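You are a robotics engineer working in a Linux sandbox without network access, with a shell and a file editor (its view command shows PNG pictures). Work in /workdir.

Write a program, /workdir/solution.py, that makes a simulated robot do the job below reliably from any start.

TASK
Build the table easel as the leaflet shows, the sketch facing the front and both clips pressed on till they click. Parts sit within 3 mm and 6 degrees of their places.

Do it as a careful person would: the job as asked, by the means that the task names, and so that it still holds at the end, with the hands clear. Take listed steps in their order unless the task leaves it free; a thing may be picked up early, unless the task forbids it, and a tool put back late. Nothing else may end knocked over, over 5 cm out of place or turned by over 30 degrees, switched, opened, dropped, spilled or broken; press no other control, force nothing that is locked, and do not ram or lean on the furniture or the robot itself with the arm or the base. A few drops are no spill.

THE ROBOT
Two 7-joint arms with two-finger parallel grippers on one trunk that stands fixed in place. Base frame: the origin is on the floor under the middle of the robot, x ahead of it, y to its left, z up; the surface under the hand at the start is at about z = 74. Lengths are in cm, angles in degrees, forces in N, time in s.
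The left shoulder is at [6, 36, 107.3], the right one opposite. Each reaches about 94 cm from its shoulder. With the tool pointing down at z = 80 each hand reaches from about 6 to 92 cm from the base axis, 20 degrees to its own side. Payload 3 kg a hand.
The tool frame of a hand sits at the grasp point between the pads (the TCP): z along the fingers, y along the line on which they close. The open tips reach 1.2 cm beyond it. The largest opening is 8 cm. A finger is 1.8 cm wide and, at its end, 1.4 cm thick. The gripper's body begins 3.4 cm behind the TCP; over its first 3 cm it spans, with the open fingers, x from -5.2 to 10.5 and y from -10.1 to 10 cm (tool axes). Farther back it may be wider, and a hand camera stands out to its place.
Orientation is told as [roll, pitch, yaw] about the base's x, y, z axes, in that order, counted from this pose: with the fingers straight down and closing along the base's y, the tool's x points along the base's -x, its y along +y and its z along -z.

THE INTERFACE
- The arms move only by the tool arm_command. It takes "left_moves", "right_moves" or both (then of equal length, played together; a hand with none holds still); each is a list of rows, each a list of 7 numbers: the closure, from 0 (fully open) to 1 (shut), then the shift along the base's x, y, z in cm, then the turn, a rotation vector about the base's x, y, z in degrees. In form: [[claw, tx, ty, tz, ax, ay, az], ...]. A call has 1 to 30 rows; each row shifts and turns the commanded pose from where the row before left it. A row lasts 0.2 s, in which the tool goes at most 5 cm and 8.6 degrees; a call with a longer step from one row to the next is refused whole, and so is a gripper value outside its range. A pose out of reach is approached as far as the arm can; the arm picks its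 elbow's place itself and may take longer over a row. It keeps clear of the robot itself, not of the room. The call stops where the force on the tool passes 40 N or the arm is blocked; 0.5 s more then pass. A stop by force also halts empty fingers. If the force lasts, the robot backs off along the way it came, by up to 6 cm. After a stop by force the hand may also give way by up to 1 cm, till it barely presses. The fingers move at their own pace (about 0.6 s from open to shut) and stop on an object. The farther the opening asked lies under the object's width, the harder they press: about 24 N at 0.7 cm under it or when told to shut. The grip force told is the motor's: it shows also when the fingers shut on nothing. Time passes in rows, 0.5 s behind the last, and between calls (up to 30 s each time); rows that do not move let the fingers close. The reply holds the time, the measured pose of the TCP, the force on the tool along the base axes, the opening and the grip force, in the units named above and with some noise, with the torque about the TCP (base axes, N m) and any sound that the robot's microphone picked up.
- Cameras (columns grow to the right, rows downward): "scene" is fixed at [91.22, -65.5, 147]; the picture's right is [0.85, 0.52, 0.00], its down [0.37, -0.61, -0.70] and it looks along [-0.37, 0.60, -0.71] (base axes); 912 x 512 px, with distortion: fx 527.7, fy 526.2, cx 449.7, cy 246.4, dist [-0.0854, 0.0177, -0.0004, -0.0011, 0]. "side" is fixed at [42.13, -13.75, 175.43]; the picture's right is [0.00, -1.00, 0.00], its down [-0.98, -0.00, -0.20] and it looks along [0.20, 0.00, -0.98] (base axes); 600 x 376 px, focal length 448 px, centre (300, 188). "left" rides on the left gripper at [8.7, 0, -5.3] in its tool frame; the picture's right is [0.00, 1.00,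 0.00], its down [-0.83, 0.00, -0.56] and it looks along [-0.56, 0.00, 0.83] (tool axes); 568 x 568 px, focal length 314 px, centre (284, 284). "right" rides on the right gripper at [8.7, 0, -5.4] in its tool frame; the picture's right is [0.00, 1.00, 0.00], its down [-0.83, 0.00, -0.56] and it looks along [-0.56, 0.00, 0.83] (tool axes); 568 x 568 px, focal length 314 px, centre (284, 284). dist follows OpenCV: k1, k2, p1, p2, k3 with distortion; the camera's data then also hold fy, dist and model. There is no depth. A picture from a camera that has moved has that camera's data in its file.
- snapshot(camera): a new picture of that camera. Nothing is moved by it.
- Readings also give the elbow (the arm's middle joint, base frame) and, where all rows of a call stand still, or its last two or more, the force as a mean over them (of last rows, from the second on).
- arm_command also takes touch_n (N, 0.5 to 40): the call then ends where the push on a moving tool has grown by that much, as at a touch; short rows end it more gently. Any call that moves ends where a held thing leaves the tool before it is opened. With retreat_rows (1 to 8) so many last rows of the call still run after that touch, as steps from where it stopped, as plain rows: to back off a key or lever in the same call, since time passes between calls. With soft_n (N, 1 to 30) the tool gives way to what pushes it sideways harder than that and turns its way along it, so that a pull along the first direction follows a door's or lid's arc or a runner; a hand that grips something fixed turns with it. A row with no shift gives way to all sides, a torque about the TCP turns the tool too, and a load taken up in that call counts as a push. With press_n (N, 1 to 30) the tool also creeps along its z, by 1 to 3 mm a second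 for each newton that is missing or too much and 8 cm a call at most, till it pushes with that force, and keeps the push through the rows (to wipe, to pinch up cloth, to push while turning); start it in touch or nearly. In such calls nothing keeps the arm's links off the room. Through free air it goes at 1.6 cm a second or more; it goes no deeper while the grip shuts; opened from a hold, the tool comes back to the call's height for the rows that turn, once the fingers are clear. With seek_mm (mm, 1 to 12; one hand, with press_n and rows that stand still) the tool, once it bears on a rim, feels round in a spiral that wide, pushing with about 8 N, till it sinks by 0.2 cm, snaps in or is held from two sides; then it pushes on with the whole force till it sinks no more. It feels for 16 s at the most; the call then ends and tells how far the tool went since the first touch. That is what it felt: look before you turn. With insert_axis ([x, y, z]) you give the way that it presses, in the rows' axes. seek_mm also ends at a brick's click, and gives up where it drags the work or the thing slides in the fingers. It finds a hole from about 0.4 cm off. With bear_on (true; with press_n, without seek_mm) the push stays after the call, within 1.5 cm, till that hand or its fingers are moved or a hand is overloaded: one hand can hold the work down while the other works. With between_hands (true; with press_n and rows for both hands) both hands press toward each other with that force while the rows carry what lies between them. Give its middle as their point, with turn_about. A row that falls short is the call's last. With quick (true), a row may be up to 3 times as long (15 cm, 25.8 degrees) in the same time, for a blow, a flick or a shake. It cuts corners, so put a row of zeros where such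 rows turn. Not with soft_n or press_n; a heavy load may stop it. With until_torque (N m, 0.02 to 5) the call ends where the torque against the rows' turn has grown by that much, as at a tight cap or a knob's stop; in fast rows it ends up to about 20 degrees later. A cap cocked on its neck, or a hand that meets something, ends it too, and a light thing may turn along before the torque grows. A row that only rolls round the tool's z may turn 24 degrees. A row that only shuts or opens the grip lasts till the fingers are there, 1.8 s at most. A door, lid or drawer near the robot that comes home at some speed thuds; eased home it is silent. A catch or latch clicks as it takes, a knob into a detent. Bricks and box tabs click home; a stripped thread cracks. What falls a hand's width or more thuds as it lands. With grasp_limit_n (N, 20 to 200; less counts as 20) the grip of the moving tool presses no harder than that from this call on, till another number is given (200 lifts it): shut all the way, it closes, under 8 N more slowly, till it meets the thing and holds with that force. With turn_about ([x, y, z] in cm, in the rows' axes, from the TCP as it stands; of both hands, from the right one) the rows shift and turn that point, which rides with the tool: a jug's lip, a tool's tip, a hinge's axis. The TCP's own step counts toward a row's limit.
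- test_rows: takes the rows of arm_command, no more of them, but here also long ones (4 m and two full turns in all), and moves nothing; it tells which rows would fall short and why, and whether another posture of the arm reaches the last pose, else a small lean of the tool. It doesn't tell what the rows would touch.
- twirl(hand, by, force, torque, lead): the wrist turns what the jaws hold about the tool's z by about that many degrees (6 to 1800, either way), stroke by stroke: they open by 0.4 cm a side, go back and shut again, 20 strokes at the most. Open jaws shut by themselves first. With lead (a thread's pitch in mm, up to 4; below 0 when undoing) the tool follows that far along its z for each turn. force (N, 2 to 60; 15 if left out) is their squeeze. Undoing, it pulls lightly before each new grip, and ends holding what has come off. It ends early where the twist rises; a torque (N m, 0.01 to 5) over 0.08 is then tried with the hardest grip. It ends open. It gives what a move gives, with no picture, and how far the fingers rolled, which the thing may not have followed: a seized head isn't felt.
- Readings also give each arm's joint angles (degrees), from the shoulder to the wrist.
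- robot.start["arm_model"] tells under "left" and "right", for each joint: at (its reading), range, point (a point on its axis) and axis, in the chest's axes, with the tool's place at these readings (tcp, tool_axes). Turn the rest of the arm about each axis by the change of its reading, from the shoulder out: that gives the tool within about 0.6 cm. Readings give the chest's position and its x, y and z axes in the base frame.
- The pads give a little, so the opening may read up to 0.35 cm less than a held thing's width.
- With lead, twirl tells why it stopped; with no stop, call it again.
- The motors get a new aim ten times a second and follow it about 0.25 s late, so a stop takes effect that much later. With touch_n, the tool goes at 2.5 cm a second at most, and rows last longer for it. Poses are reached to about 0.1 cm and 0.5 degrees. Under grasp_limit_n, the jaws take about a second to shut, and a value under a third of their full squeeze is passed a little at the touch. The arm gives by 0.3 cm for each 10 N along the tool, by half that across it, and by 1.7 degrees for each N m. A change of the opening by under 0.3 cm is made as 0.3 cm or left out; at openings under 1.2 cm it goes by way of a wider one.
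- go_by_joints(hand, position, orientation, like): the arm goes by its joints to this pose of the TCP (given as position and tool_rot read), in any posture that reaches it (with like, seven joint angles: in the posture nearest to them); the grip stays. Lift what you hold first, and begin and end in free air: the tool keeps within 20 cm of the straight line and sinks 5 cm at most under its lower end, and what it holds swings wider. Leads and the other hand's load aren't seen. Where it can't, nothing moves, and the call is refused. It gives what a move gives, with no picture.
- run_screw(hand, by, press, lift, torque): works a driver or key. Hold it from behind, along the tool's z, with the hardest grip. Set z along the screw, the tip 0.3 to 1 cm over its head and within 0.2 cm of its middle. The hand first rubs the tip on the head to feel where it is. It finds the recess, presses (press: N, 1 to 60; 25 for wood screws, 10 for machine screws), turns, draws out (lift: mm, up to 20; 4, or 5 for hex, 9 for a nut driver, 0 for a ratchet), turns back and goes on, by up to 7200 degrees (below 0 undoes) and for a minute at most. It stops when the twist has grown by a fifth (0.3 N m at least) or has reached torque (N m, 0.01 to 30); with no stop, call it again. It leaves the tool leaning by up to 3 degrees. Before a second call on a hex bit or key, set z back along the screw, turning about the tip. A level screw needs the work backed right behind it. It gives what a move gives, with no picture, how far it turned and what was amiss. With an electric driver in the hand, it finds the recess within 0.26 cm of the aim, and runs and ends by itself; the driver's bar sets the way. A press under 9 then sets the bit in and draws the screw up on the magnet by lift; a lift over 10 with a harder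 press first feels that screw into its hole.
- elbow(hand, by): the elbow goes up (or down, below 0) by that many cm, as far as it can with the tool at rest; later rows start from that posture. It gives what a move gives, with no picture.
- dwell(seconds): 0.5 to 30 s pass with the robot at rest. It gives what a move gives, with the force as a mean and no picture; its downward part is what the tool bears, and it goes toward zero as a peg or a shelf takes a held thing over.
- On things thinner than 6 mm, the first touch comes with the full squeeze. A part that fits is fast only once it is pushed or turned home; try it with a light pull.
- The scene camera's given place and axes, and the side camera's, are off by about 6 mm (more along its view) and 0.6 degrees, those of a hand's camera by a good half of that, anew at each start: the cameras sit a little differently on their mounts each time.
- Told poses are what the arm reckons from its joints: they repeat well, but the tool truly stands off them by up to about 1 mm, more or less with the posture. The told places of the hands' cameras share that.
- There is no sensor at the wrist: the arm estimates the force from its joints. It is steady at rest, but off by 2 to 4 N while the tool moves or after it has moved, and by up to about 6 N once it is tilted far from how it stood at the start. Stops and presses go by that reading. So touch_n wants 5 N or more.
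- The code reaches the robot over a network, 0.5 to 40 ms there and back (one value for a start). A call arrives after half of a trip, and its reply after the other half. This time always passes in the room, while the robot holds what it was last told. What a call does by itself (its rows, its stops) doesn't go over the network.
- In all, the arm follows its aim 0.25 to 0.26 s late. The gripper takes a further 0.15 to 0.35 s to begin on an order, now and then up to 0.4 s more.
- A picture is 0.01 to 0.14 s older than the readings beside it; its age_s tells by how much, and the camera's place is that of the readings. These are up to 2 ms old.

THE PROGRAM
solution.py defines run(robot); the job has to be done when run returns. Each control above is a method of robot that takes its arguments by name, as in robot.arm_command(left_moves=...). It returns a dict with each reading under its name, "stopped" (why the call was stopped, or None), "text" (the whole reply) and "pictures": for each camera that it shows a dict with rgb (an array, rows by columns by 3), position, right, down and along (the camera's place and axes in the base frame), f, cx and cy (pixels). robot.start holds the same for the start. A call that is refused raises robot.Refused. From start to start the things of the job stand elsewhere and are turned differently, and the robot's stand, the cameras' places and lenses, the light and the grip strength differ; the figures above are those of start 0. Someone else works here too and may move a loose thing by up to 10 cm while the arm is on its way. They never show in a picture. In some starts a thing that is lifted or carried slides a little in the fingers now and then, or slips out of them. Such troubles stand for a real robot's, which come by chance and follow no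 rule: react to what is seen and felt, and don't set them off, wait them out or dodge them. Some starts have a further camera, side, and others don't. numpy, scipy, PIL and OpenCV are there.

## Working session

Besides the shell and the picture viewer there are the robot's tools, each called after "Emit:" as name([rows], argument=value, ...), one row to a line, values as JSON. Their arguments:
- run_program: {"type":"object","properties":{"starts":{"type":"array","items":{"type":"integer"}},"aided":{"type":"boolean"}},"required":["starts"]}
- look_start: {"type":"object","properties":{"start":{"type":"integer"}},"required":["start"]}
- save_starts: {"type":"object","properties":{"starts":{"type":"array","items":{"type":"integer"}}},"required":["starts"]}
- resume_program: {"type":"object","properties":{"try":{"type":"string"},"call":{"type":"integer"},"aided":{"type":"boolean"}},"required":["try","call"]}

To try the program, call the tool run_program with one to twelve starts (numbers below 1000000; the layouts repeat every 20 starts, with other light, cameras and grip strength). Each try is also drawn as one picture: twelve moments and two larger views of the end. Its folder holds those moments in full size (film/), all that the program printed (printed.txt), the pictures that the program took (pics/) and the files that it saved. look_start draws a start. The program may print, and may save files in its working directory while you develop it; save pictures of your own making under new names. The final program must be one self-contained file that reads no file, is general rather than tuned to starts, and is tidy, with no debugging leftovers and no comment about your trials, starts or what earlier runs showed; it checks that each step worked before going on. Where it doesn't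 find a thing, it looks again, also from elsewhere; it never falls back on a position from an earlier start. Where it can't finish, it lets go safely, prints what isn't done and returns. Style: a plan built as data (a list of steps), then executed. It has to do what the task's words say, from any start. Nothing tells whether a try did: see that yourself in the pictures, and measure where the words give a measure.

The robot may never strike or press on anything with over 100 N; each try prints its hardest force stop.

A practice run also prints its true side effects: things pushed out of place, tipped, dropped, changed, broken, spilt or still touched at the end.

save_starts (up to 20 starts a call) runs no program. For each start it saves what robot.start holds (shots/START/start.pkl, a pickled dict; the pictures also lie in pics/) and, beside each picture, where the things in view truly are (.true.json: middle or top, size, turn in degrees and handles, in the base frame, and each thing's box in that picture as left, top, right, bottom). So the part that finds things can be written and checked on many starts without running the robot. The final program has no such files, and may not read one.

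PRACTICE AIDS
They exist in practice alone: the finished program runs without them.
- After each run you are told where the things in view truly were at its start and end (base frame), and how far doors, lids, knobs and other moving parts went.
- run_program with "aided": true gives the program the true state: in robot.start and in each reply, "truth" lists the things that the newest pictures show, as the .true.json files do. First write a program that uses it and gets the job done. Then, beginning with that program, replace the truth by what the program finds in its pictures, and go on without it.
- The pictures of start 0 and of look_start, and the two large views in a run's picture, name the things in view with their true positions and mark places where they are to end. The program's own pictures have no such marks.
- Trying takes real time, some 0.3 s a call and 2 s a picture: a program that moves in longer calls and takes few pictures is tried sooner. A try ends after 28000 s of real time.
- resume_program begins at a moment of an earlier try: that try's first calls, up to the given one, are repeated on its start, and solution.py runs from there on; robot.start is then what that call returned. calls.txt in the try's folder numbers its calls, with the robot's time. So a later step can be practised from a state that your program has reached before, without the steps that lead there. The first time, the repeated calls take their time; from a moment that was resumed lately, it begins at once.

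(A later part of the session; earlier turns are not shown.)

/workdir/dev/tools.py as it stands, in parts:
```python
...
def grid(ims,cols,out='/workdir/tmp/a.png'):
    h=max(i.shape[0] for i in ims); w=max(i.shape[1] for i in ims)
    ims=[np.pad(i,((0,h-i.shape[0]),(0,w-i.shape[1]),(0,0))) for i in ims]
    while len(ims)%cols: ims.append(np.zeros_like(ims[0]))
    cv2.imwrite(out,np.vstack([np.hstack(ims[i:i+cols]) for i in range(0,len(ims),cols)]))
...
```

```bash
cd /workdir && ls -la && ls src dev runs && wc -l src/*.py && cat src/a_geometry.py src/b_parts.py
```

```text
total 40
drwxr-xr-x  9 agent agent 4096 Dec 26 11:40 .
drwxr-xr-x 22 root  root  4096 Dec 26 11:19 ..
drwxr-xr-x  3 agent agent 4096 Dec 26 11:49 dev
drwxr-xr-x  2 agent agent 4096 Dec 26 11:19 pics
drwxr-xr-x 17 agent agent 4096 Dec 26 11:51 runs
drwxr-xr-x 22 agent agent 4096 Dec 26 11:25 shots
-rw-r--r--  1 agent agent  728 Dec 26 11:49 solution.py
drwxr-xr-x  2 agent agent 4096 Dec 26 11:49 src
drwxr-xr-x  3 agent agent 4096 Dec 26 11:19 start0
drwxr-xr-x  2 agent agent 4096 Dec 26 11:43 tmp
dev:
__pycache__
basic.py
build.sh
dims.py
easel.py
rect.py
sheet.py
spy.py
tools.py

runs:
002_start1
003_start1
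004_start3
005_start1
006_start1
007_start0
007_start1
007_start2
007_start3
007_start4
007_start5
007_start6
007_start7
007_start8
007_start9

src:
a_geometry.py
b_parts.py
c_view.py
d_fit.py
f_arm.py
  180 src/a_geometry.py
   48 src/b_parts.py
   74 src/c_view.py
  206 src/d_fit.py
  155 src/f_arm.py
  663 total
"""Builds the table easel: sides, rails, ledge, board, clips and cup, in the leaflet's order.

The hand cameras find the parts by colour, then fit the edges of their models. Every part is
measured again in the fingers, against its seat, before it is put in, and checked afterwards.
Lengths are in cm and poses are 4 x 4 matrices.
"""
import itertools

import cv2
import numpy as np
from scipy.spatial import cKDTree
from scipy.spatial.transform import Rotation

# ---------------------------------------------------------------------------- poses

X, Y, Z = np.eye(3)
TOOL_DOWN = np.diag([-1.0, 1.0, -1.0])


def pose(position=(0, 0, 0), axes=np.eye(3)):
    result = np.eye(4)
    result[:3, :3], result[:3, 3] = axes, position
    return result


def turn(axis, degrees):
    return Rotation.from_rotvec(np.radians(degrees) * np.asarray(axis, float)).as_matrix()


def inverse(frame):
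    return pose(-frame[:3, :3].T @ frame[:3, 3], frame[:3, :3].T)


def apply(frame, points):
    return np.asarray(points, float) @ frame[:3, :3].T + frame[:3, 3]


def shifted(frame, shift):
    return pose(frame[:3, 3] + shift, frame[:3, :3])


def from_twist(twist):
    """Pose from a shift and a rotation vector in radians."""
    return pose(twist[:3], Rotation.from_rotvec(twist[3:]).as_matrix())


def to_twist(frame):
    return np.r_[frame[:3, 3], Rotation.from_matrix(frame[:3, :3]).as_rotvec()]


def difference(a, b):
    """Distance in cm and angle in degrees between two poses."""
    twist = to_twist(inverse(a) @ b)
    return np.linalg.norm(twist[:3]), np.degrees(np.linalg.norm(twist[3:]))


def unit(vector):
    return vector / np.maximum(np.linalg.norm(vector, axis=-1, keepdims=True), 1e-9)


# ---------------------------------------------------------------------------- solids

BLOCK_EDGES = [(i, i | bit) for bit in (1, 2, 4) for i in range(8) if not i & bit]
BLOCK_FACES = [[i for i in range(8) if bool(i & bit) == far] for bit in (4, 2, 1) for far in (False, True)]


def block(x, y, z):
    """The eight corners of a box with the given ranges."""
    return np.array(list(itertools.product(x, y, z)), float)


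def taper(x, y, z, top_x=None, top_y=None):
    """A block whose second z face has other ranges than its first."""
    corners = block(x, y, z)
    corners[1::2] = block(top_x or x, top_y or y, z)[1::2]
    return corners


def carved(x, y, height, pockets):
    """Blocks of a slab with pockets, each given as (x range, y range, height of its floor)."""
    blocks = []
    cuts = sorted({*x, *(v for pocket in pockets for v in pocket[0])})
    for strip in zip(cuts, cuts[1:]):
        start = y[0]
        for _, span, floor in sorted((p for p in pockets if p[0][0] < np.mean(strip) < p[0][1]),
                                     key=lambda p: p[1]):
            blocks += [block(strip, (start, span[0]), (0, height)), block(strip, span, (0, floor))]
            start = span[1]
        blocks.append(block(strip, (start, y[1]), (0, height)))
    return [b for b in blocks if np.ptp(b, axis=0).min() > 1e-6]


def around(middle, width):
    return middle - width / 2, middle + width / 2


class Solid:
    """A union of convex blocks."""

    def __init__(self, blocks):
        self.blocks = np.array(blocks)
        faces = self.blocks[:, BLOCK_FACES]
        normals = unit(np.cross(faces[:, :, 3] - faces[:, :, 0], faces[:, :, 2] - faces[:, :, 1]))
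        outward = faces.mean(2) - self.blocks.mean(1)[:, None]
        self.normals = normals * np.sign((normals * outward).sum(-1, keepdims=True))
        self.offsets = (self.normals * faces.mean(2)).sum(-1)
        self.corners = self.blocks.reshape(-1, 3)
        self.low, self.high = self.corners.min(0), self.corners.max(0)
        self.middle = (self.low + self.high) / 2
        self.radius = np.linalg.norm(self.high - self.low) / 2

    def distance(self, points):
        """A lower bound of each point's distance from the solid, negative inside."""
        beyond = np.asarray(points) @ self.normals.reshape(-1, 3).T - self.offsets.ravel()
        return beyond.reshape(*beyond.shape[:-1], -1, 6).max(-1).min(-1)

    def hit(self, origin, rays):
        """Where each ray first enters the solid, in lengths of that ray."""
        slope = rays @ self.normals.reshape(-1, 3).T
        slope[np.abs(slope) < 1e-9] = 1e-9
        at = (self.offsets.ravel() - self.normals.reshape(-1, 3) @ origin) / slope
        enter = np.where(slope < 0, at, -np.inf).reshape(len(rays), -1, 6).max(-1)
        leave = np.where(slope > 0, at, np.inf).reshape(len(rays), -1, 6).min(-1)
        return np.where((leave - enter > 5e-4) & (enter > 0), enter, np.inf).min(-1)

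    def skin(self, spacing):
        """Points on the outer surface and their normals."""
        points, normals = [], []
        for corners, face_normals in zip(self.blocks, self.normals):
            for face, normal in zip(BLOCK_FACES, face_normals):
                a, b, c, d = corners[face]
                u, v = ((np.arange(n) + 0.5) / n for n in
                        np.ceil(np.linalg.norm([b - a, c - a], axis=1) / spacing))
                u, v = (w.reshape(-1, 1) for w in np.meshgrid(u, v))
                grid = (a * (1 - u) + b * u) * (1 - v) + (c * (1 - u) + d * u) * v
                grid = grid[self.distance(grid + 0.01 * normal) > 0]
                points.append(grid)
                normals.append(np.tile(normal, (len(grid), 1)))
        return np.vstack(points), np.vstack(normals)

    def creases(self):
        """The straight edges of the surface, as pairs of ends."""
        angles = (np.arange(16) + 0.3) * np.pi / 8
        lines = {}
        for corners in self.blocks:
            for i, j in BLOCK_EDGES:
                way = unit(corners[j] - corners[i])
                length = np.linalg.norm(corners[j] - corners[i])
                cuts = np.unique(np.clip((self.corners - corners[i]) @ way, 0, length).round(5))
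                u = unit(np.cross(way, np.eye(3)[np.abs(way).argmin()]))
                ring = 0.01 * (np.outer(np.cos(angles), u) + np.outer(np.sin(angles), np.cross(way, u)))
                for a, b in zip(cuts, cuts[1:]):
                    inside = (self.distance(corners[i] + way * (a + b) / 2 + ring) < 0).sum()
                    if inside not in (0, 7, 8, 9, 16):
                        at = corners[i] @ way
                        key = tuple(np.r_[way, corners[i] - at * way].round(4) + 0.0)
                        lines.setdefault(key, []).append([at + a, at + b])
        edges = []
        for key, spans in lines.items():
            merged = []
            for a, b in sorted(spans):
                if merged and a <= merged[-1][1] + 1e-3:
                    merged[-1][1] = max(merged[-1][1], b)
                else:
                    merged.append([a, b])
            edges += [np.array(key[3:]) + np.outer(span, key[:3]) for span in merged]
        return np.array(edges)

    def outline(self, spacing):
        """Points along all edges and over the faces, for clearance tests."""
        edges = [np.linspace(a, b, int(np.linalg.norm(b - a) / spacing) + 2) for a, b in self.creases()]
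        return np.vstack(edges + [self.skin(2 * spacing)[0]])


def flipped(blocks, height):
    return [b[[1, 0, 3, 2, 5, 4, 7, 6]] * (1, 1, -1) + (0, 0, height) for b in blocks]


def mirrored(blocks):
    return blocks + [b[[2, 3, 0, 1, 6, 7, 4, 5]] * (1, -1, 1) for b in blocks]


# ---------------------------------------------------------------------------- the kit

class Kind:
    """A sort of part. Its origin is under its middle; x runs to the easel's right, y to its back."""

    def __init__(self, name, colour, blocks, symmetry=1, printed=()):
        self.name, self.colour, self.solid = name, colour, Solid(blocks)
        self.edges = np.array([*self.solid.creases(), *printed])
        self.skin, self.skin_normals = self.solid.skin(0.5)
        self.outline = self.solid.outline(0.5)
        self.twins = [pose(axes=turn(Z, 360 * i / symmetry)) for i in range(symmetry)]


THICK = around(0, 0.9)
BASE = Kind("base", "red wood", carved(around(0, 24), around(0, 15), 2.0, [
    (around(-8.5, 1.0), around(0, 12.1), 0.8),
    (around(3.5, 1.0), around(0, 12.1), 0.8),
    (around(9.2, 3.7), around(3.0, 3.7), 0.8)]))
SIDE = Kind("side", "pale wood", [
    block(THICK, (-6, -5.5), (0, 4.3)),
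    block(THICK, (-5.5, 3.6), (0, 3.6)),
    taper(THICK, (-2.35, 3.6), (3.6, 13.6), top_y=(0.4, 3.6)),
    taper(THICK, (0.4, 1.7), (13.6, 15), top_y=(0.785, 1.7)),
    block(THICK, (2.7, 3.6), (13.6, 15)),
    block(THICK, (3.6, 4.3), (0, 4.6)),
    block(THICK, (4.3, 5.3), (0, 3.2)),
    block(THICK, (5.3, 6), (0, 4.6))])
RAIL = Kind("rail", "pale wood", flipped(carved(around(0, 16), THICK, 2.8, [
    (around(x, 1.02), THICK, 1.4) for x in (-6, 6)]), 2.8), symmetry=2)
LEDGE = Kind("ledge", "red wood", flipped(carved(around(0, 19), around(0, 2.9), 1.6, [
    (around(x, 1.06), around(0, 2.9), 1.0) for x in (-6, 6)]), 1.6)
    + [b + (0, 0, 1.6) for b in carved(around(0, 19), (-1.45, 0.55), 0.7, [
        (around(0, 18.05), (-1.1, 0.2), 0.0)])])
SKETCH = block(around(0, 17.1), [-0.33], (1.05, 14.45))
BOARD = Kind("board", "brown wood", carved(around(0, 19), around(0, 0.6), 15.5, [
    (around(x, 3.2), around(0, 0.6), 15.0) for x in (-5.5, 5.5)]),
    printed=SKETCH[[(0, 1), (2, 3), (0, 2), (1, 3)]])
CLIP = Kind("clip", "red", flipped(carved(around(0, 3), around(0, 1.3), 2.6, [
    (around(0, 3), around(0, 0.7), 1.2)]), 2.6), symmetry=2)
CUP = Kind("cup", "blue", carved(around(0, 3.6), around(0, 3.6), 6.0, [
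    (around(0, 3.1), around(0, 3.1), 0.3)]), symmetry=4)
RACK = Kind("rack", "dark wood", carved(around(0, 17), around(0, 25), 1.8, [
    *((around(x, 1.04), around(5, 12.2), 0.6) for x in (-4, 4)),
    *((around(0, 16.2), around(y, 1.04), 0.8) for y in (-5, -10))]))
HOLDER = Kind("holder", "dark wood", carved(around(0, 20), around(0, 12), 2.0, [
    (around(0, 19.2), around(4, 0.74), 0.5)]) + [block(around(0, 14), around(-3.2, 0.6), (2, 4))])
```

```bash
cd /workdir && cat src/c_view.py src/d_fit.py
```

```text
# ---------------------------------------------------------------------------- things and pictures

class Thing:
    """One part and where it is believed to be."""

    def __init__(self, kind, frame):
        self.kind, self.pose = kind, frame
        self.hand = self.in_hand = None

    def middle(self):
        return apply(self.pose, self.kind.solid.middle)


def finger_blocks(gap, margin=0.0):
    y, m = gap / 2, margin
    return mirrored([block((-0.9 - m, 0.9 + m), (y - m, y + 1.4 + m), (-1.0 - m, 1.2 + m)),
                     taper((-1.05 - m, 1.05 + m), (y + 1.0 - m, y + 2.6 + m), (-3.6, -1.0),
                           top_x=(-0.9 - m, 0.9 + m), top_y=(y + 0.6 - m, y + 1.5 + m))])


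def camera_pose(picture):
    axes = np.c_[picture["right"], picture["down"], picture["along"]]
    return pose(picture["position"], Rotation.from_matrix(axes).as_matrix())


class View:
    """A picture from a hand's camera."""

    def __init__(self, picture, hand, gap):
        self.hand, self.f = hand, picture["f"]
        self.centre = np.array([picture["cx"], picture["cy"]]) - 0.5
        self.rgb = np.asarray(picture["rgb"], np.float32)
        self.tool = camera_pose(picture) @ inverse(hand.told_mount)
        self.fingers = Solid(finger_blocks(gap, 0.12) + [block((-2.2, 2.4), (-11, 11), (-6, -3.2))])

    def camera(self):
        return self.tool @ self.hand.mount

    def project(self, points):
        return self.centre + self.f * points[..., :2] / np.maximum(points[..., 2:], 0.5)

    def rays(self, pixels):
        return np.concatenate([(pixels - self.centre) / self.f, np.ones_like(pixels[..., :1])], axis=-1)

    def contains(self, pixels, border=5):
        return ((pixels > border) & (pixels < np.array(self.rgb.shape[1::-1]) - 1 - border)).all(-1)

    def likeness(self, colour):
        return np.ones(self.rgb.shape[:2], np.float32)

    def edges_near(self, pixels, normals, reach, colour, inside):
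        """The offsets and strengths of the strongest edges on the line across each point."""
        steps = np.arange(-reach - 3, reach + 4)
        lines = pixels[:, None] + steps[:, None] * normals[:, None]
        along = (normals @ [[0, 1], [-1, 0]])[:, None]
        profile = sum(sample(self.rgb, lines + k * along) for k in (-1.5, 0, 1.5)) / 3
        slope = np.linalg.norm(profile[:, 3:-1] - profile[:, 1:-3], axis=-1)
        before, here, after = slope[:, :-2], slope[:, 1:-1], slope[:, 2:]
        peak = (here >= before) & (here > after) & self.contains(lines[:, 3:-3], 1)
        offsets = steps[3:-3] + 0.5 * (before - after) / np.minimum(before - 2 * here + after, -1e-3) * peak
        contrast = (here / (8 + 0.08 * np.linalg.norm(profile[:, 3:-3], axis=-1))) ** 2
        like = sample(self.likeness(colour), lines)
        strengths = peak * contrast / (1 + contrast)
        for side, within in zip((like[:, :-6] + like[:, 1:-5], like[:, 5:-1] + like[:, 6:]), inside):
            strengths = strengths * np.where(within[:, None], 0.3 + 0.35 * side, 1 - 0.15 * side)
        best = np.argsort(-strengths, axis=1)[:, :3 + reach // 4]
        return np.take_along_axis(offsets, best, 1), np.take_along_axis(strengths, best, 1)


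def sample(image, pixels):
    """The image's values at a two-dimensional array of pixel places."""
    return cv2.remap(image, pixels.astype(np.float32), None, cv2.INTER_LINEAR)


# ---------------------------------------------------------------------------- fitting edges

class Unknown:
    """A small motion of something about a frame, with the spread expected of it."""

    def __init__(self, frame, shift, degrees):
        self.frame = frame
        self.spread = np.r_[np.broadcast_to(shift, 3), np.radians(np.broadcast_to(degrees, 3))]
        self.twist = np.zeros(6)

    def motion(self):
        return self.frame @ from_twist(self.twist) @ inverse(self.frame)


def on_table(thing, shift, degrees):
    return Unknown(pose(thing.middle()), (shift, shift, 0.05), (0.15, 0.15, degrees))


def in_fingers(shift, degrees):
    return Unknown(np.eye(4), (shift, 0.04, shift), (0.6, degrees, 0.6))


def loose(thing, shift, degrees):
    return Unknown(pose(thing.middle(), thing.pose[:3, :3]), shift, degrees)


class Fit:
    """Moves things, and if asked the cameras, till their edges lie on those of the pictures.

    `unknowns` maps each thing, hand (for its camera's mount) or view (for the arm's error in
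    that picture) to an Unknown. Things that ride on another one name it in `carried`.
    """

    def __init__(self, views, unknowns, scene, carried=None):
        self.views, self.unknowns, self.carried = views, unknowns, carried or {}
        self.things = [key for key in unknowns if isinstance(key, Thing)]
        self.things += [thing for thing in self.carried if thing not in unknowns]
        self.scene = list(dict.fromkeys(self.things + list(scene)))
        self.columns = {key: slice(6 * i, 6 * i + 6) for i, key in enumerate(unknowns)}
        self.spread = np.concatenate([u.spread for u in unknowns.values()])

    def motion(self, key):
        return self.unknowns[key].motion() if key in self.unknowns else np.eye(4)

    def frames(self, view):
        """The tool's frame and the world's, as this view's camera has them."""
        tool = inverse(self.motion(view.hand) @ view.hand.mount)
        return tool, tool @ inverse(view.tool @ self.motion(view))

    def seen_pose(self, thing, view):
        tool, world = self.frames(view)
        if thing.hand is view.hand:
            return tool @ self.motion(thing) @ thing.in_hand
        return world @ self.motion(self.carried.get(thing)) @ self.motion(thing) @ thing.pose

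    def slopes(self, thing, view, points, pull):
        """How each unknown moves the picture of these points along `pull`."""
        tool, world = self.frames(view)
        held = thing.hand is view.hand
        movers = [(thing, tool if held else world, 1), (view.hand, tool, -1)]
        if not held:
            movers += [(view, tool, -1), (self.carried.get(thing), world, 1)]
        slopes = np.zeros((len(points), len(self.spread)))
        for key, parent, sign in movers:
            if key in self.unknowns:
                frame = parent @ self.unknowns[key].frame
                arm = points - apply(frame, self.unknowns[key].twist[:3])
                slopes[:, self.columns[key]] = sign * np.c_[pull @ frame[:3, :3],
                                                            np.cross(arm, pull) @ frame[:3, :3]]
        return slopes

    def visible(self, view, points):
        """Which of these points, given in the camera's frame, nothing known hides."""
        clear = np.ones(len(points), bool)
        hiders = [(t.kind.solid, self.seen_pose(t, view)) for t in self.scene]
        for solid, frame in hiders + [(view.fingers, self.frames(view)[0])]:
            centre = apply(frame, solid.middle)
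            near = clear & (np.linalg.norm(np.cross(unit(points), centre), axis=1) < solid.radius)
            if near.any():
                clear[near] = solid.hit(inverse(frame)[:3, 3], points[near] @ frame[:3, :3]) > 0.997
        return clear

    def samples(self, view, thing, spacing):
        """Visible points on a thing's edges: place, pixel, edge normal in the picture, edge number."""
        ends = apply(self.seen_pose(thing, view), thing.kind.edges)
        numbers = np.flatnonzero(ends[:, :, 2].max(1) > 2)
        ends = ends[numbers]
        lengths = np.linalg.norm(np.diff(view.project(ends), axis=1)[:, 0], axis=1)
        counts = np.clip((lengths - 2) / spacing, 0, 60).round().astype(int)
        edge = np.repeat(np.arange(len(ends)), counts)
        part = (np.arange(len(edge)) - np.repeat(counts.cumsum() - counts, counts) + 1) / (counts[edge] + 1)
        way = ends[edge, 1] - ends[edge, 0]
        points = ends[edge, 0] + part[:, None] * way
        pixels = view.project(points)
        along = unit(view.project(points + 1e-3 * way) - pixels)
        keep = (points[:, 2] > 2) & view.contains(pixels)
        keep[keep] = self.visible(view, points[keep])
        return points[keep], pixels[keep], along[keep] @ [[0, 1], [-1, 0]], numbers[edge[keep]]

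    def measure(self, reach, spacing, apart):
        """For every edge point: its slopes, and the offsets and strengths of the picture's edges near it."""
        rows = []
        for view in self.views:
            for thing in self.things:
                points, pixels, normals, edges = self.samples(view, thing, spacing)
                keep = uncrowded(pixels, normals, apart)
                points, pixels, normals, edges = points[keep], pixels[keep], normals[keep], edges[keep]
                if len(points) < 3:
                    continue
                pull = np.c_[normals, -(normals * points[:, :2]).sum(1) / points[:, 2]] * view.f / points[:, 2:]
                frame = self.seen_pose(thing, view)
                inside = [np.isfinite(thing.kind.solid.hit(
                    inverse(frame)[:3, 3], view.rays(pixels + side * normals) @ frame[:3, :3])) for side in (-2, 2)]
                offsets, strengths = view.edges_near(pixels, normals, reach, thing.kind.colour, inside)
                rows.append(dict(view=view, thing=thing, pixels=pixels, normals=normals, edges=edges,
                                 offsets=offsets, strengths=strengths, scale=np.linalg.norm(pull, axis=1),
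                                 slopes=self.slopes(thing, view, points, pull)))
        self.rows = rows
        if not rows:
            return None
        return [np.concatenate([row[name] for row in rows]) for name in ("slopes", "offsets", "strengths")]

    def twists(self):
        return np.concatenate([u.twist for u in self.unknowns.values()])

    def step(self, change):
        for key, unknown in self.unknowns.items():
            unknown.twist = unknown.twist + change[self.columns[key]]

    def settle(self, data, change, widths):
        """Robust least squares from `change` on, each point drawn to its best edge nearby."""
        slopes, offsets, strengths = data
        rows, twists = np.arange(len(slopes)), self.twists()
        for width in widths:
            misses = offsets - (slopes @ change)[:, None]
            weights = strengths * np.exp(-0.5 * (misses / width) ** 2)
            best = weights.argmax(1)
            weight = weights[rows, best] / max(width, 1.0) ** 2
            normal = (slopes.T * weight) @ slopes + np.diag(self.spread ** -2)
            change = np.linalg.solve(normal, slopes.T @ (weight * offsets[rows, best]) - twists / self.spread ** 2)
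        self.normal = normal
        return change, weights[rows, best].sum() - 0.5 * (((twists + change) / self.spread) ** 2).sum()

    def search(self, reach):
        """Tries many motions within the expected spread and takes the best."""
        data = self.measure(reach, 7, 0)
        if data is None:
            return self
        slopes, offsets, strengths = data
        width = max(1.5, reach / 9)
        table = (strengths[:, :, None] * np.exp(
            -0.5 * ((offsets[:, :, None] - np.arange(-reach - 1, reach + 2)) / width) ** 2)).max(1)
        table[:, [0, -1]] = 0
        trials = np.random.default_rng(0).normal(size=(2500, len(self.spread))) * self.spread
        trials[0] = 0
        cells = np.clip(np.rint(trials @ slopes.T) + reach + 1, 0, 2 * reach + 2).astype(int)
        scores = table[np.arange(len(table)), cells].sum(1)
        seeds = trials[np.r_[0, np.argsort(-scores)[:14]]]
        widths = np.geomspace(1.5 * width, 1.1, 8)
        self.step(max((self.settle(data, seed, widths) for seed in seeds), key=lambda found: found[1])[0])
        return self

    def refine(self, rounds=((6, 2.5), (4, 1.2))):
        for reach, width in rounds:
            data = self.measure(reach, 4, 3.5)
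            if data is not None:
                self.step(self.settle(data, np.zeros(len(self.spread)), np.geomspace(width, 0.8, 5))[0])
        return self

    def support(self):
        """For each thing, the share of its edge points that the pictures confirm, and their number."""
        self.measure(4, 4, 3.5)
        result = {}
        for thing in self.things:
            found = [(row["strengths"] * (np.abs(row["offsets"]) < 1.2)).max(1) > 0.25
                     for row in self.rows if row["thing"] is thing]
            found = np.concatenate(found) if found else np.zeros(0)
            result[thing] = (found.sum() / max(len(found), 1), len(found))
        return result

    def commit(self):
        for thing in self.things:
            if thing.hand:
                thing.in_hand = self.motion(thing) @ thing.in_hand
            else:
                thing.pose = self.motion(self.carried.get(thing)) @ self.motion(thing) @ thing.pose
        for key, unknown in self.unknowns.items():
            if isinstance(key, View):
                key.tool = key.tool @ unknown.motion()
            elif not isinstance(key, Thing):
                key.mount = unknown.motion() @ key.mount
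            unknown.twist = np.zeros(6)
        return self


def uncrowded(pixels, normals, apart):
    """Leaves out the points that have another, parallel edge so near that the two blur together."""
    keep = np.ones(len(pixels), bool)
    if apart and len(pixels):
        i, j = cKDTree(pixels).query_pairs(apart + 1.5, output_type="ndarray").T
        across = np.abs(((pixels[i] - pixels[j]) * normals[i]).sum(1))
        crowded = (np.abs((normals[i] * normals[j]).sum(1)) > 0.9) & (across > 0.7) & (across < apart)
        keep[i[crowded]] = keep[j[crowded]] = False
    return keep
```

```bash
cd /workdir && cat src/f_arm.py solution.py dev/spy.py dev/tools.py dev/build.sh
```

```text
# ---------------------------------------------------------------------------- arms

WIDEST = 8.0
EASY_POSTURE = np.array([10.0, 10.0, 0.0, 115.0, 0.0, 55.0, -45.0])


class Trouble(Exception):
    """A step did not go as planned."""


def reading_pose(reading, name):
    axes = Rotation.from_euler("xyz", reading[name + "_tool_rot"], degrees=True).as_matrix()
    return pose(reading[name + "_position"], axes @ TOOL_DOWN)


def between(a, b, part):
    """The pose that lies this part of the way from a to b."""
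    spin = Rotation.from_matrix(b[:3, :3] @ a[:3, :3].T).as_rotvec()
    return pose(a[:3, 3] + part * (b[:3, 3] - a[:3, 3]), Rotation.from_rotvec(part * spin).as_matrix() @ a[:3, :3])


def divided(path, cm, degrees):
    """The path after its first pose, in steps no longer than these."""
    steps = []
    for a, b in zip(path, path[1:]):
        far, angle = difference(a, b)
        count = int(max(far / cm, angle / degrees)) + 1
        steps += [between(a, b, (i + 1) / count) for i in range(count)]
    return steps


class Chain:
    """The joints of one arm. Works on many postures at once."""

    def __init__(self, model, chest):
        self.at = np.array(model["at"])
        self.low, self.high = np.array(model["range"]).T
        self.points = apply(chest, model["point"])
        self.axes = unit(np.array(model["axis"]) @ chest[:3, :3].T)
        self.tool = chest @ pose(model["tcp"], Rotation.from_matrix(np.transpose(model["tool_axes"])).as_matrix())

    def forward(self, postures):
        """Tool poses, and a point and the axis of every joint."""
        angles = np.radians(postures - self.at)
        frame = np.tile(np.eye(4), (len(angles), 1, 1))
        points, axes = [], []
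        for angle, point, axis in zip(angles.T, self.points, self.axes):
            points.append(frame[:, :3, :3] @ point + frame[:, :3, 3])
            axes.append(frame[:, :3, :3] @ axis)
            joint = np.tile(np.eye(4), (len(angles), 1, 1))
            joint[:, :3, :3] = Rotation.from_rotvec(angle[:, None] * axis).as_matrix()
            joint[:, :3, 3] = point - joint[:, :3, :3] @ point
            frame = frame @ joint
        return frame @ self.tool, np.stack(points, 1), np.stack(axes, 1)

    def solve(self, targets, seeds=None, margin=7.0):
        """Postures with the elbow up for these tool poses, and which of them are reached."""
        targets = np.asarray(targets)
        low, high = self.low + margin, self.high - margin
        low[3] = 38.0
        postures = self.guess(targets) if seeds is None else np.array(seeds, float)
        for step in range(40):
            postures = np.clip(postures, low, high)
            tools, points, axes = self.forward(postures)
            spin = Rotation.from_matrix(targets[:, :3, :3] @ tools[:, :3, :3].transpose(0, 2, 1)).as_rotvec()
            miss = np.c_[targets[:, :3, 3] - tools[:, :3, 3], 25 * spin]
            size = np.linalg.norm(miss, axis=1)
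            if size.max() < 0.02 and step > 3:
                break
            slopes = np.concatenate([np.cross(axes, tools[:, None, :3, 3] - points), 25 * axes], axis=2)
            drift = np.radians(EASY_POSTURE - postures) * (0, 0, 0.2, 0, 0, 0, 0) * (step < 25)
            wanted = miss * np.minimum(1, 15 / (size + 1e-9))[:, None] - np.einsum("nj,njk->nk", drift, slopes)
            normal = slopes.transpose(0, 2, 1) @ slopes + 3 * np.eye(6)
            postures = postures + np.degrees(drift + (slopes @ np.linalg.solve(normal, wanted[:, :, None]))[:, :, 0])
        return postures, size < 0.15

    def guess(self, targets):
        """The easy posture, swung toward each target and with the hand rolled to suit it."""
        postures = np.tile(EASY_POSTURE, (len(targets), 1))
        way = targets[:, :3, 3] - 20 * targets[:, :3, 2] - self.points[0]
        postures[:, 0] = np.degrees(np.arctan2(way[:, 1], way[:, 0])) * np.sign(self.axes[0, 2])
        tools, _, axes = self.forward(postures)
        spin = Rotation.from_matrix(targets[:, :3, :3] @ tools[:, :3, :3].transpose(0, 2, 1)).as_quat()
        roll = 2 * np.degrees(np.arctan2((spin[:, :3] * axes[:, 6]).sum(1), spin[:, 3]))
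        postures[:, 6] += (roll + 180) % 360 - 180
        return postures


class Hand:
    """One arm with its gripper and camera."""

    def __init__(self, robot, name, readings):
        self.robot, self.name, self.readings = robot, name, readings
        chest = pose(readings["chest position"], np.transpose(readings["chest axes"]))
        self.chain = Chain(readings["arm_model"][name], chest)
        self.outward = np.sign(self.chain.points[0, 1])
        picture = readings["pictures"][name]
        self.told_mount = inverse(self.tool) @ camera_pose(picture)
        self.mount = self.told_mount.copy()
        self.closure = 1 - self.gap / WIDEST
        self.holding = None

    @property
    def tool(self):
        return reading_pose(self.readings, self.name)

    @property
    def gap(self):
        return self.readings[self.name + "_finger_gap"]

    @property
    def posture(self):
        return np.array(self.readings[self.name + "_joint angles"])

    @property
    def force(self):
        return np.array(self.readings[self.name + "_wrist_force"])

    def call(self, control, **arguments):
        reply = getattr(self.robot, control)(**arguments)
        self.readings.update(reply)
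        return reply

    def rows(self, path):
        rows = []
        for a, b in zip([self.tool] + path, path):
            spin = Rotation.from_matrix(b[:3, :3] @ a[:3, :3].T).as_rotvec(degrees=True)
            rows.append([float(v) for v in (self.closure, *(b[:3, 3] - a[:3, 3]), *spin)])
        return rows

    def move(self, *waypoints, pace=4.5, **options):
        """Goes through these tool poses and gives the reply to the last call."""
        rows = self.rows(divided([self.tool, *waypoints], pace, 8.0))
        for first in range(0, len(rows), 30):
            reply = self.call("arm_command", **{self.name + "_moves": rows[first:first + 30]}, **options)
            if reply["stopped"]:
                break
        return reply

    def stay(self, rows=1, **options):
        return self.call("arm_command", **{self.name + "_moves": [[float(self.closure)] + [0.0] * 6] * rows}, **options)

    def open_to(self, gap):
        self.closure = float(np.clip(1 - gap / WIDEST, 0, 1))
        return self.stay()

    def look(self):
        return View(self.robot.snapshot(camera=self.name)["pictures"][self.name], self, self.gap)

    def tool_for_camera(self, position, pitch, yaw):
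        """The tool pose with the camera at this place; at pitch 34 it looks straight down."""
        axes = turn(Z, yaw) @ turn(Y, pitch) @ TOOL_DOWN
        return pose(np.asarray(position, float) - axes @ self.mount[:3, 3], axes)
import sys; sys.path.insert(0,'/workdir/dev')
from easel import *
from spy import Spy
def run(robot):
    robot=Spy(robot)
    rd=dict(robot.start)
    H=[Hand(robot,n,rd) for n in('left','right')]
    for h in H: h.move(pose([*h.tool[:2,3],113],h.tool[:3,:3]))
    for h in H: h.move(h.tool_for_camera((40,26*h.outward,119),24,0))
    for (x,y,z),pitch,yaw in [((40,26,119),24,0),((60,24,119),24,0),((56,32,115),12,-85),((54,14,115),15,65)]:
        for h in H:
            T=h.tool_for_camera((x,y*h.outward,z),pitch,yaw*h.outward)
            r=h.move(T); q,ok=h.chain.solve([T])
            print(h.name,np.round(difference(T,h.tool),2),r['stopped'],h.posture,q[0].round(0),ok)
        for h in H: h.look()
    robot.save()
"""Development only: wraps the robot, logs calls and keeps pictures."""
import pickle, numpy as np, time, cv2
class Spy:
    def __init__(s,robot,quiet=False):
        s._r=robot; s.start=robot.start; s.Refused=robot.Refused; s.log=[]; s.n=0; s.last=dict(robot.start); s.tag=''; s.quiet=quiet; s.calls=[]
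    def __getattr__(s,name):
        f=getattr(s._r,name)
        def g(**k):
            s.n+=1
            o=f(**k)
            if name=='snapshot':
                p=dict(o['pictures'][k['camera']]); p['rgb']=cv2.imencode('.png',np.asarray(p['rgb']))[1]
                a=k['camera']; p.update(arm=a,tag=f'{s.n} {s.tag}',truth=o.get('truth'),gap=s.last.get(a+'_finger_gap'),call=s.n); s.log.append(p)
            else:
                s.last.update(o)
            s.calls.append((s.n,name,k,{a:b for a,b in o.items() if a!='pictures'}))
            return o
        return g
    def save(s):
        pickle.dump(dict(start={k:v for k,v in s.start.items() if k!='pictures'},start_pics={h:{k:v for k,v in s.start['pictures'][h].items() if k!='rgb'} for h in s.start['pictures']},pics=s.log,calls=s.calls),open('spy.pkl','wb'))
import sys,pickle; sys.path.insert(0,'/workdir/dev')
from easel import *
import easel
class FakeHand:
    def __init__(s,n):
        s.name=n; s.told_mount=pose((8.66,0,-5.37 if n=='left' else -5.41),np.c_[Y,unit(np.array([-.8268,0,-.5625])),unit(np.array([-.5625,0,.8268]))]); s.mount=s.told_mount.copy()
KINDS={'easel base':BASE,'easel side':SIDE,'cross rail':RAIL,'pencil ledge':LEDGE,'drawing board':BOARD,'stump cup':CUP,'board clip':CLIP,'slotted rack':RACK,'board holder':HOLDER}
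def truth_things(tr):
    out=[]
    for t in tr:
        if t['name'] in KINDS:
            k=KINDS[t['name']]; R=turn(Z,t['yaw'])@turn(X,t['tilt'])
            out.append(Thing(k,pose(np.array(t['centre'])-R@k.solid.middle,R)))
    return out
def overlay(view,things,scale=1,gain=1.3,crop=None,fit=None):
    im=np.clip(255*(view.rgb/255.)**(1/gain),0,255).astype(np.uint8)[:,:,::-1]
    im=cv2.resize(im,None,fx=scale,fy=scale,interpolation=cv2.INTER_CUBIC)
    f=fit or Fit([view],{t:loose(t,1,1) for t in things},things) if things else None
    for t in things:
        pts,px,n,e=f.samples(view,t,3.5)
        for p in px:
            q=((p+.5)*scale-.5).round().astype(int); im[q[1],q[0]]=(255,255,0)
            if scale>=2: im[q[1]:q[1]+2,q[0]:q[0]+2]=(255,255,0)
    if crop is not None: im=im[int(crop[1]*scale):int(crop[3]*scale),int(crop[0]*scale):int(crop[2]*scale)]
    return cv2.rotate(im,cv2.ROTATE_180)
def grid(ims,cols,out='/workdir/tmp/a.png'):
    h=max(i.shape[0] for i in ims); w=max(i.shape[1] for i in ims)
    ims=[np.pad(i,((0,h-i.shape[0]),(0,w-i.shape[1]),(0,0))) for i in ims]
    while len(ims)%cols: ims.append(np.zeros_like(ims[0]))
    cv2.imwrite(out,np.vstack([np.hstack(ims[i:i+cols]) for i in range(0,len(ims),cols)]))
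def tw(T): t=to_twist(T); return np.r_[t[:3],np.degrees(t[3:])].round(3)
def yaw_of(T): return round(float(np.degrees(np.arctan2(T[1,0],T[0,0]))),2)
np.set_printoptions(suppress=True,linewidth=200)
#!/bin/bash
cat /workdir/src/[a-z]_*.py > /workdir/dev/easel.py
```

View /workdir/start0/pics/000_scene.png

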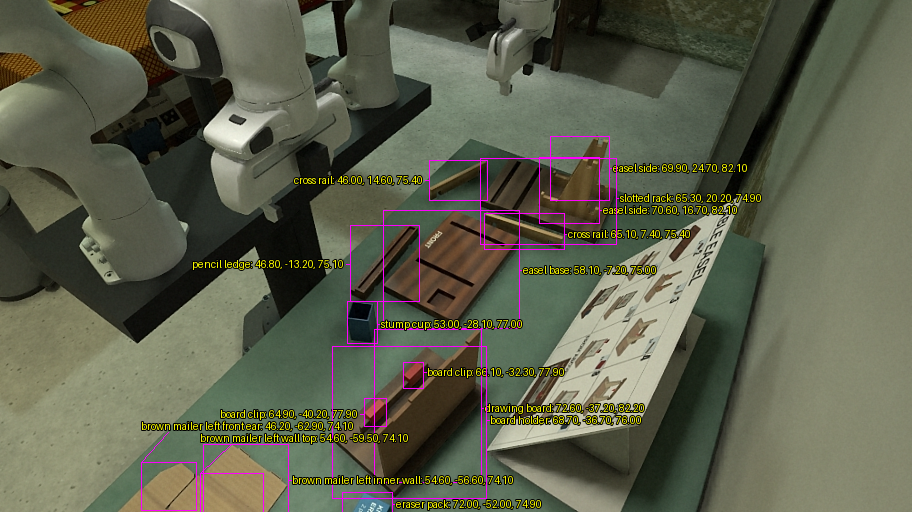

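```bash
cd /workdir && sed -i 's/self.closure = 1 - self.gap \/ WIDEST/self.closure = max(0.0, 1 - self.gap \/ WIDEST)/' src/f_arm.py && dev/build.sh && python - <<'E'
import sys; sys.path.insert(0,'dev')
from tools import *
d=pickle.load(open('runs/007_start0/spy.pkl','rb'))
ims=[cv2.rotate(cv2.imdecode(p['rgb'],1)[:,:,::-1],cv2.ROTATE_180) for p in d['pics']]
ims=[cv2.resize(i,None,fx=.8,fy=.8,interpolation=cv2.INTER_AREA) for i in ims]
grid([ims[i] for i in (0,1,2,3,4,5,6,7)],4)
print(d['pics'][0]['truth'])
E
```

```text
[{'name': 'easel base', 'centre': [58.1, -7.2, 75.0], 'size': [24.0, 15.0, 2.0], 'yaw': -90.0, 'tilt': 0, 'foot_top_z': [74.0, 76.0]}, {'name': 'easel side', 'centre': [69.9, 24.7, 82.1], 'size': [0.9, 12.0, 15.0], 'yaw': -85.0, 'tilt': 0, 'foot_top_z': [74.6, 89.6]}, {'name': 'easel side', 'centre': [70.6, 16.7, 82.1], 'size': [0.9, 12.0, 15.0], 'yaw': -85.0, 'tilt': 0, 'foot_top_z': [74.6, 89.6]}, {'name': 'cross rail', 'centre': [46.0, 14.6, 75.4], 'size': [16.0, 0.9, 2.8], 'yaw': -108.0, 'tilt': 0, 'foot_top_z': [74.0, 76.8]}, {'name': 'cross rail', 'centre': [65.1, 7.4, 75.4], 'size': [16.0, 0.9, 2.8], 'yaw': 6.0, 'tilt': 0, 'foot_top_z': [74.0, 76.8]}, {'name': 'pencil ledge', 'centre': [46.8, -13.2, 75.1], 'size': [19.0, 2.9, 2.3], 'yaw': 94.0, 'tilt': 0, 'foot_top_z': [74.0, 76.3]}, {'name': 'drawing board', 'centre': [72.6, -37.2, 82.2], 'size': [19.0, 0.6, 15.5], 'yaw': -98.0, 'tilt': 0, 'foot_top_z': [74.5, 90.0]}, {'name': 'stump cup', 'centre': [53.0, -28.1, 77.0], 'size': [3.6, 3.6, 6.0], 'yaw': 114.0, 'tilt': 0, 'foot_top_z': [74.0, 80.0]}, {'name': 'board clip', 'centre': [66.1, -32.3, 77.9], 'size': [3.0, 1.3, 2.6], 'yaw': -98.0, 'tilt': 0, 'foot_top_z': [76.6, 79.2]}, {'name': 'board clip', 'centre': [64.9, -40.2, 77.9], 'size': [3.0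, 1.3, 2.6], 'yaw': -98.0, 'tilt': 0, 'foot_top_z': [76.6, 79.2]}, {'name': 'slotted rack', 'centre': [65.3, 20.2, 74.9], 'size': [17.0, 25.0, 1.8], 'yaw': -85.0, 'tilt': 0, 'foot_top_z': [74.0, 75.8]}, {'name': 'board holder', 'centre': [68.7, -36.7, 76.0], 'size': [20.0, 12.0, 4.0], 'yaw': -98.0, 'tilt': 0, 'foot_top_z': [74.0, 78.0]}]
```

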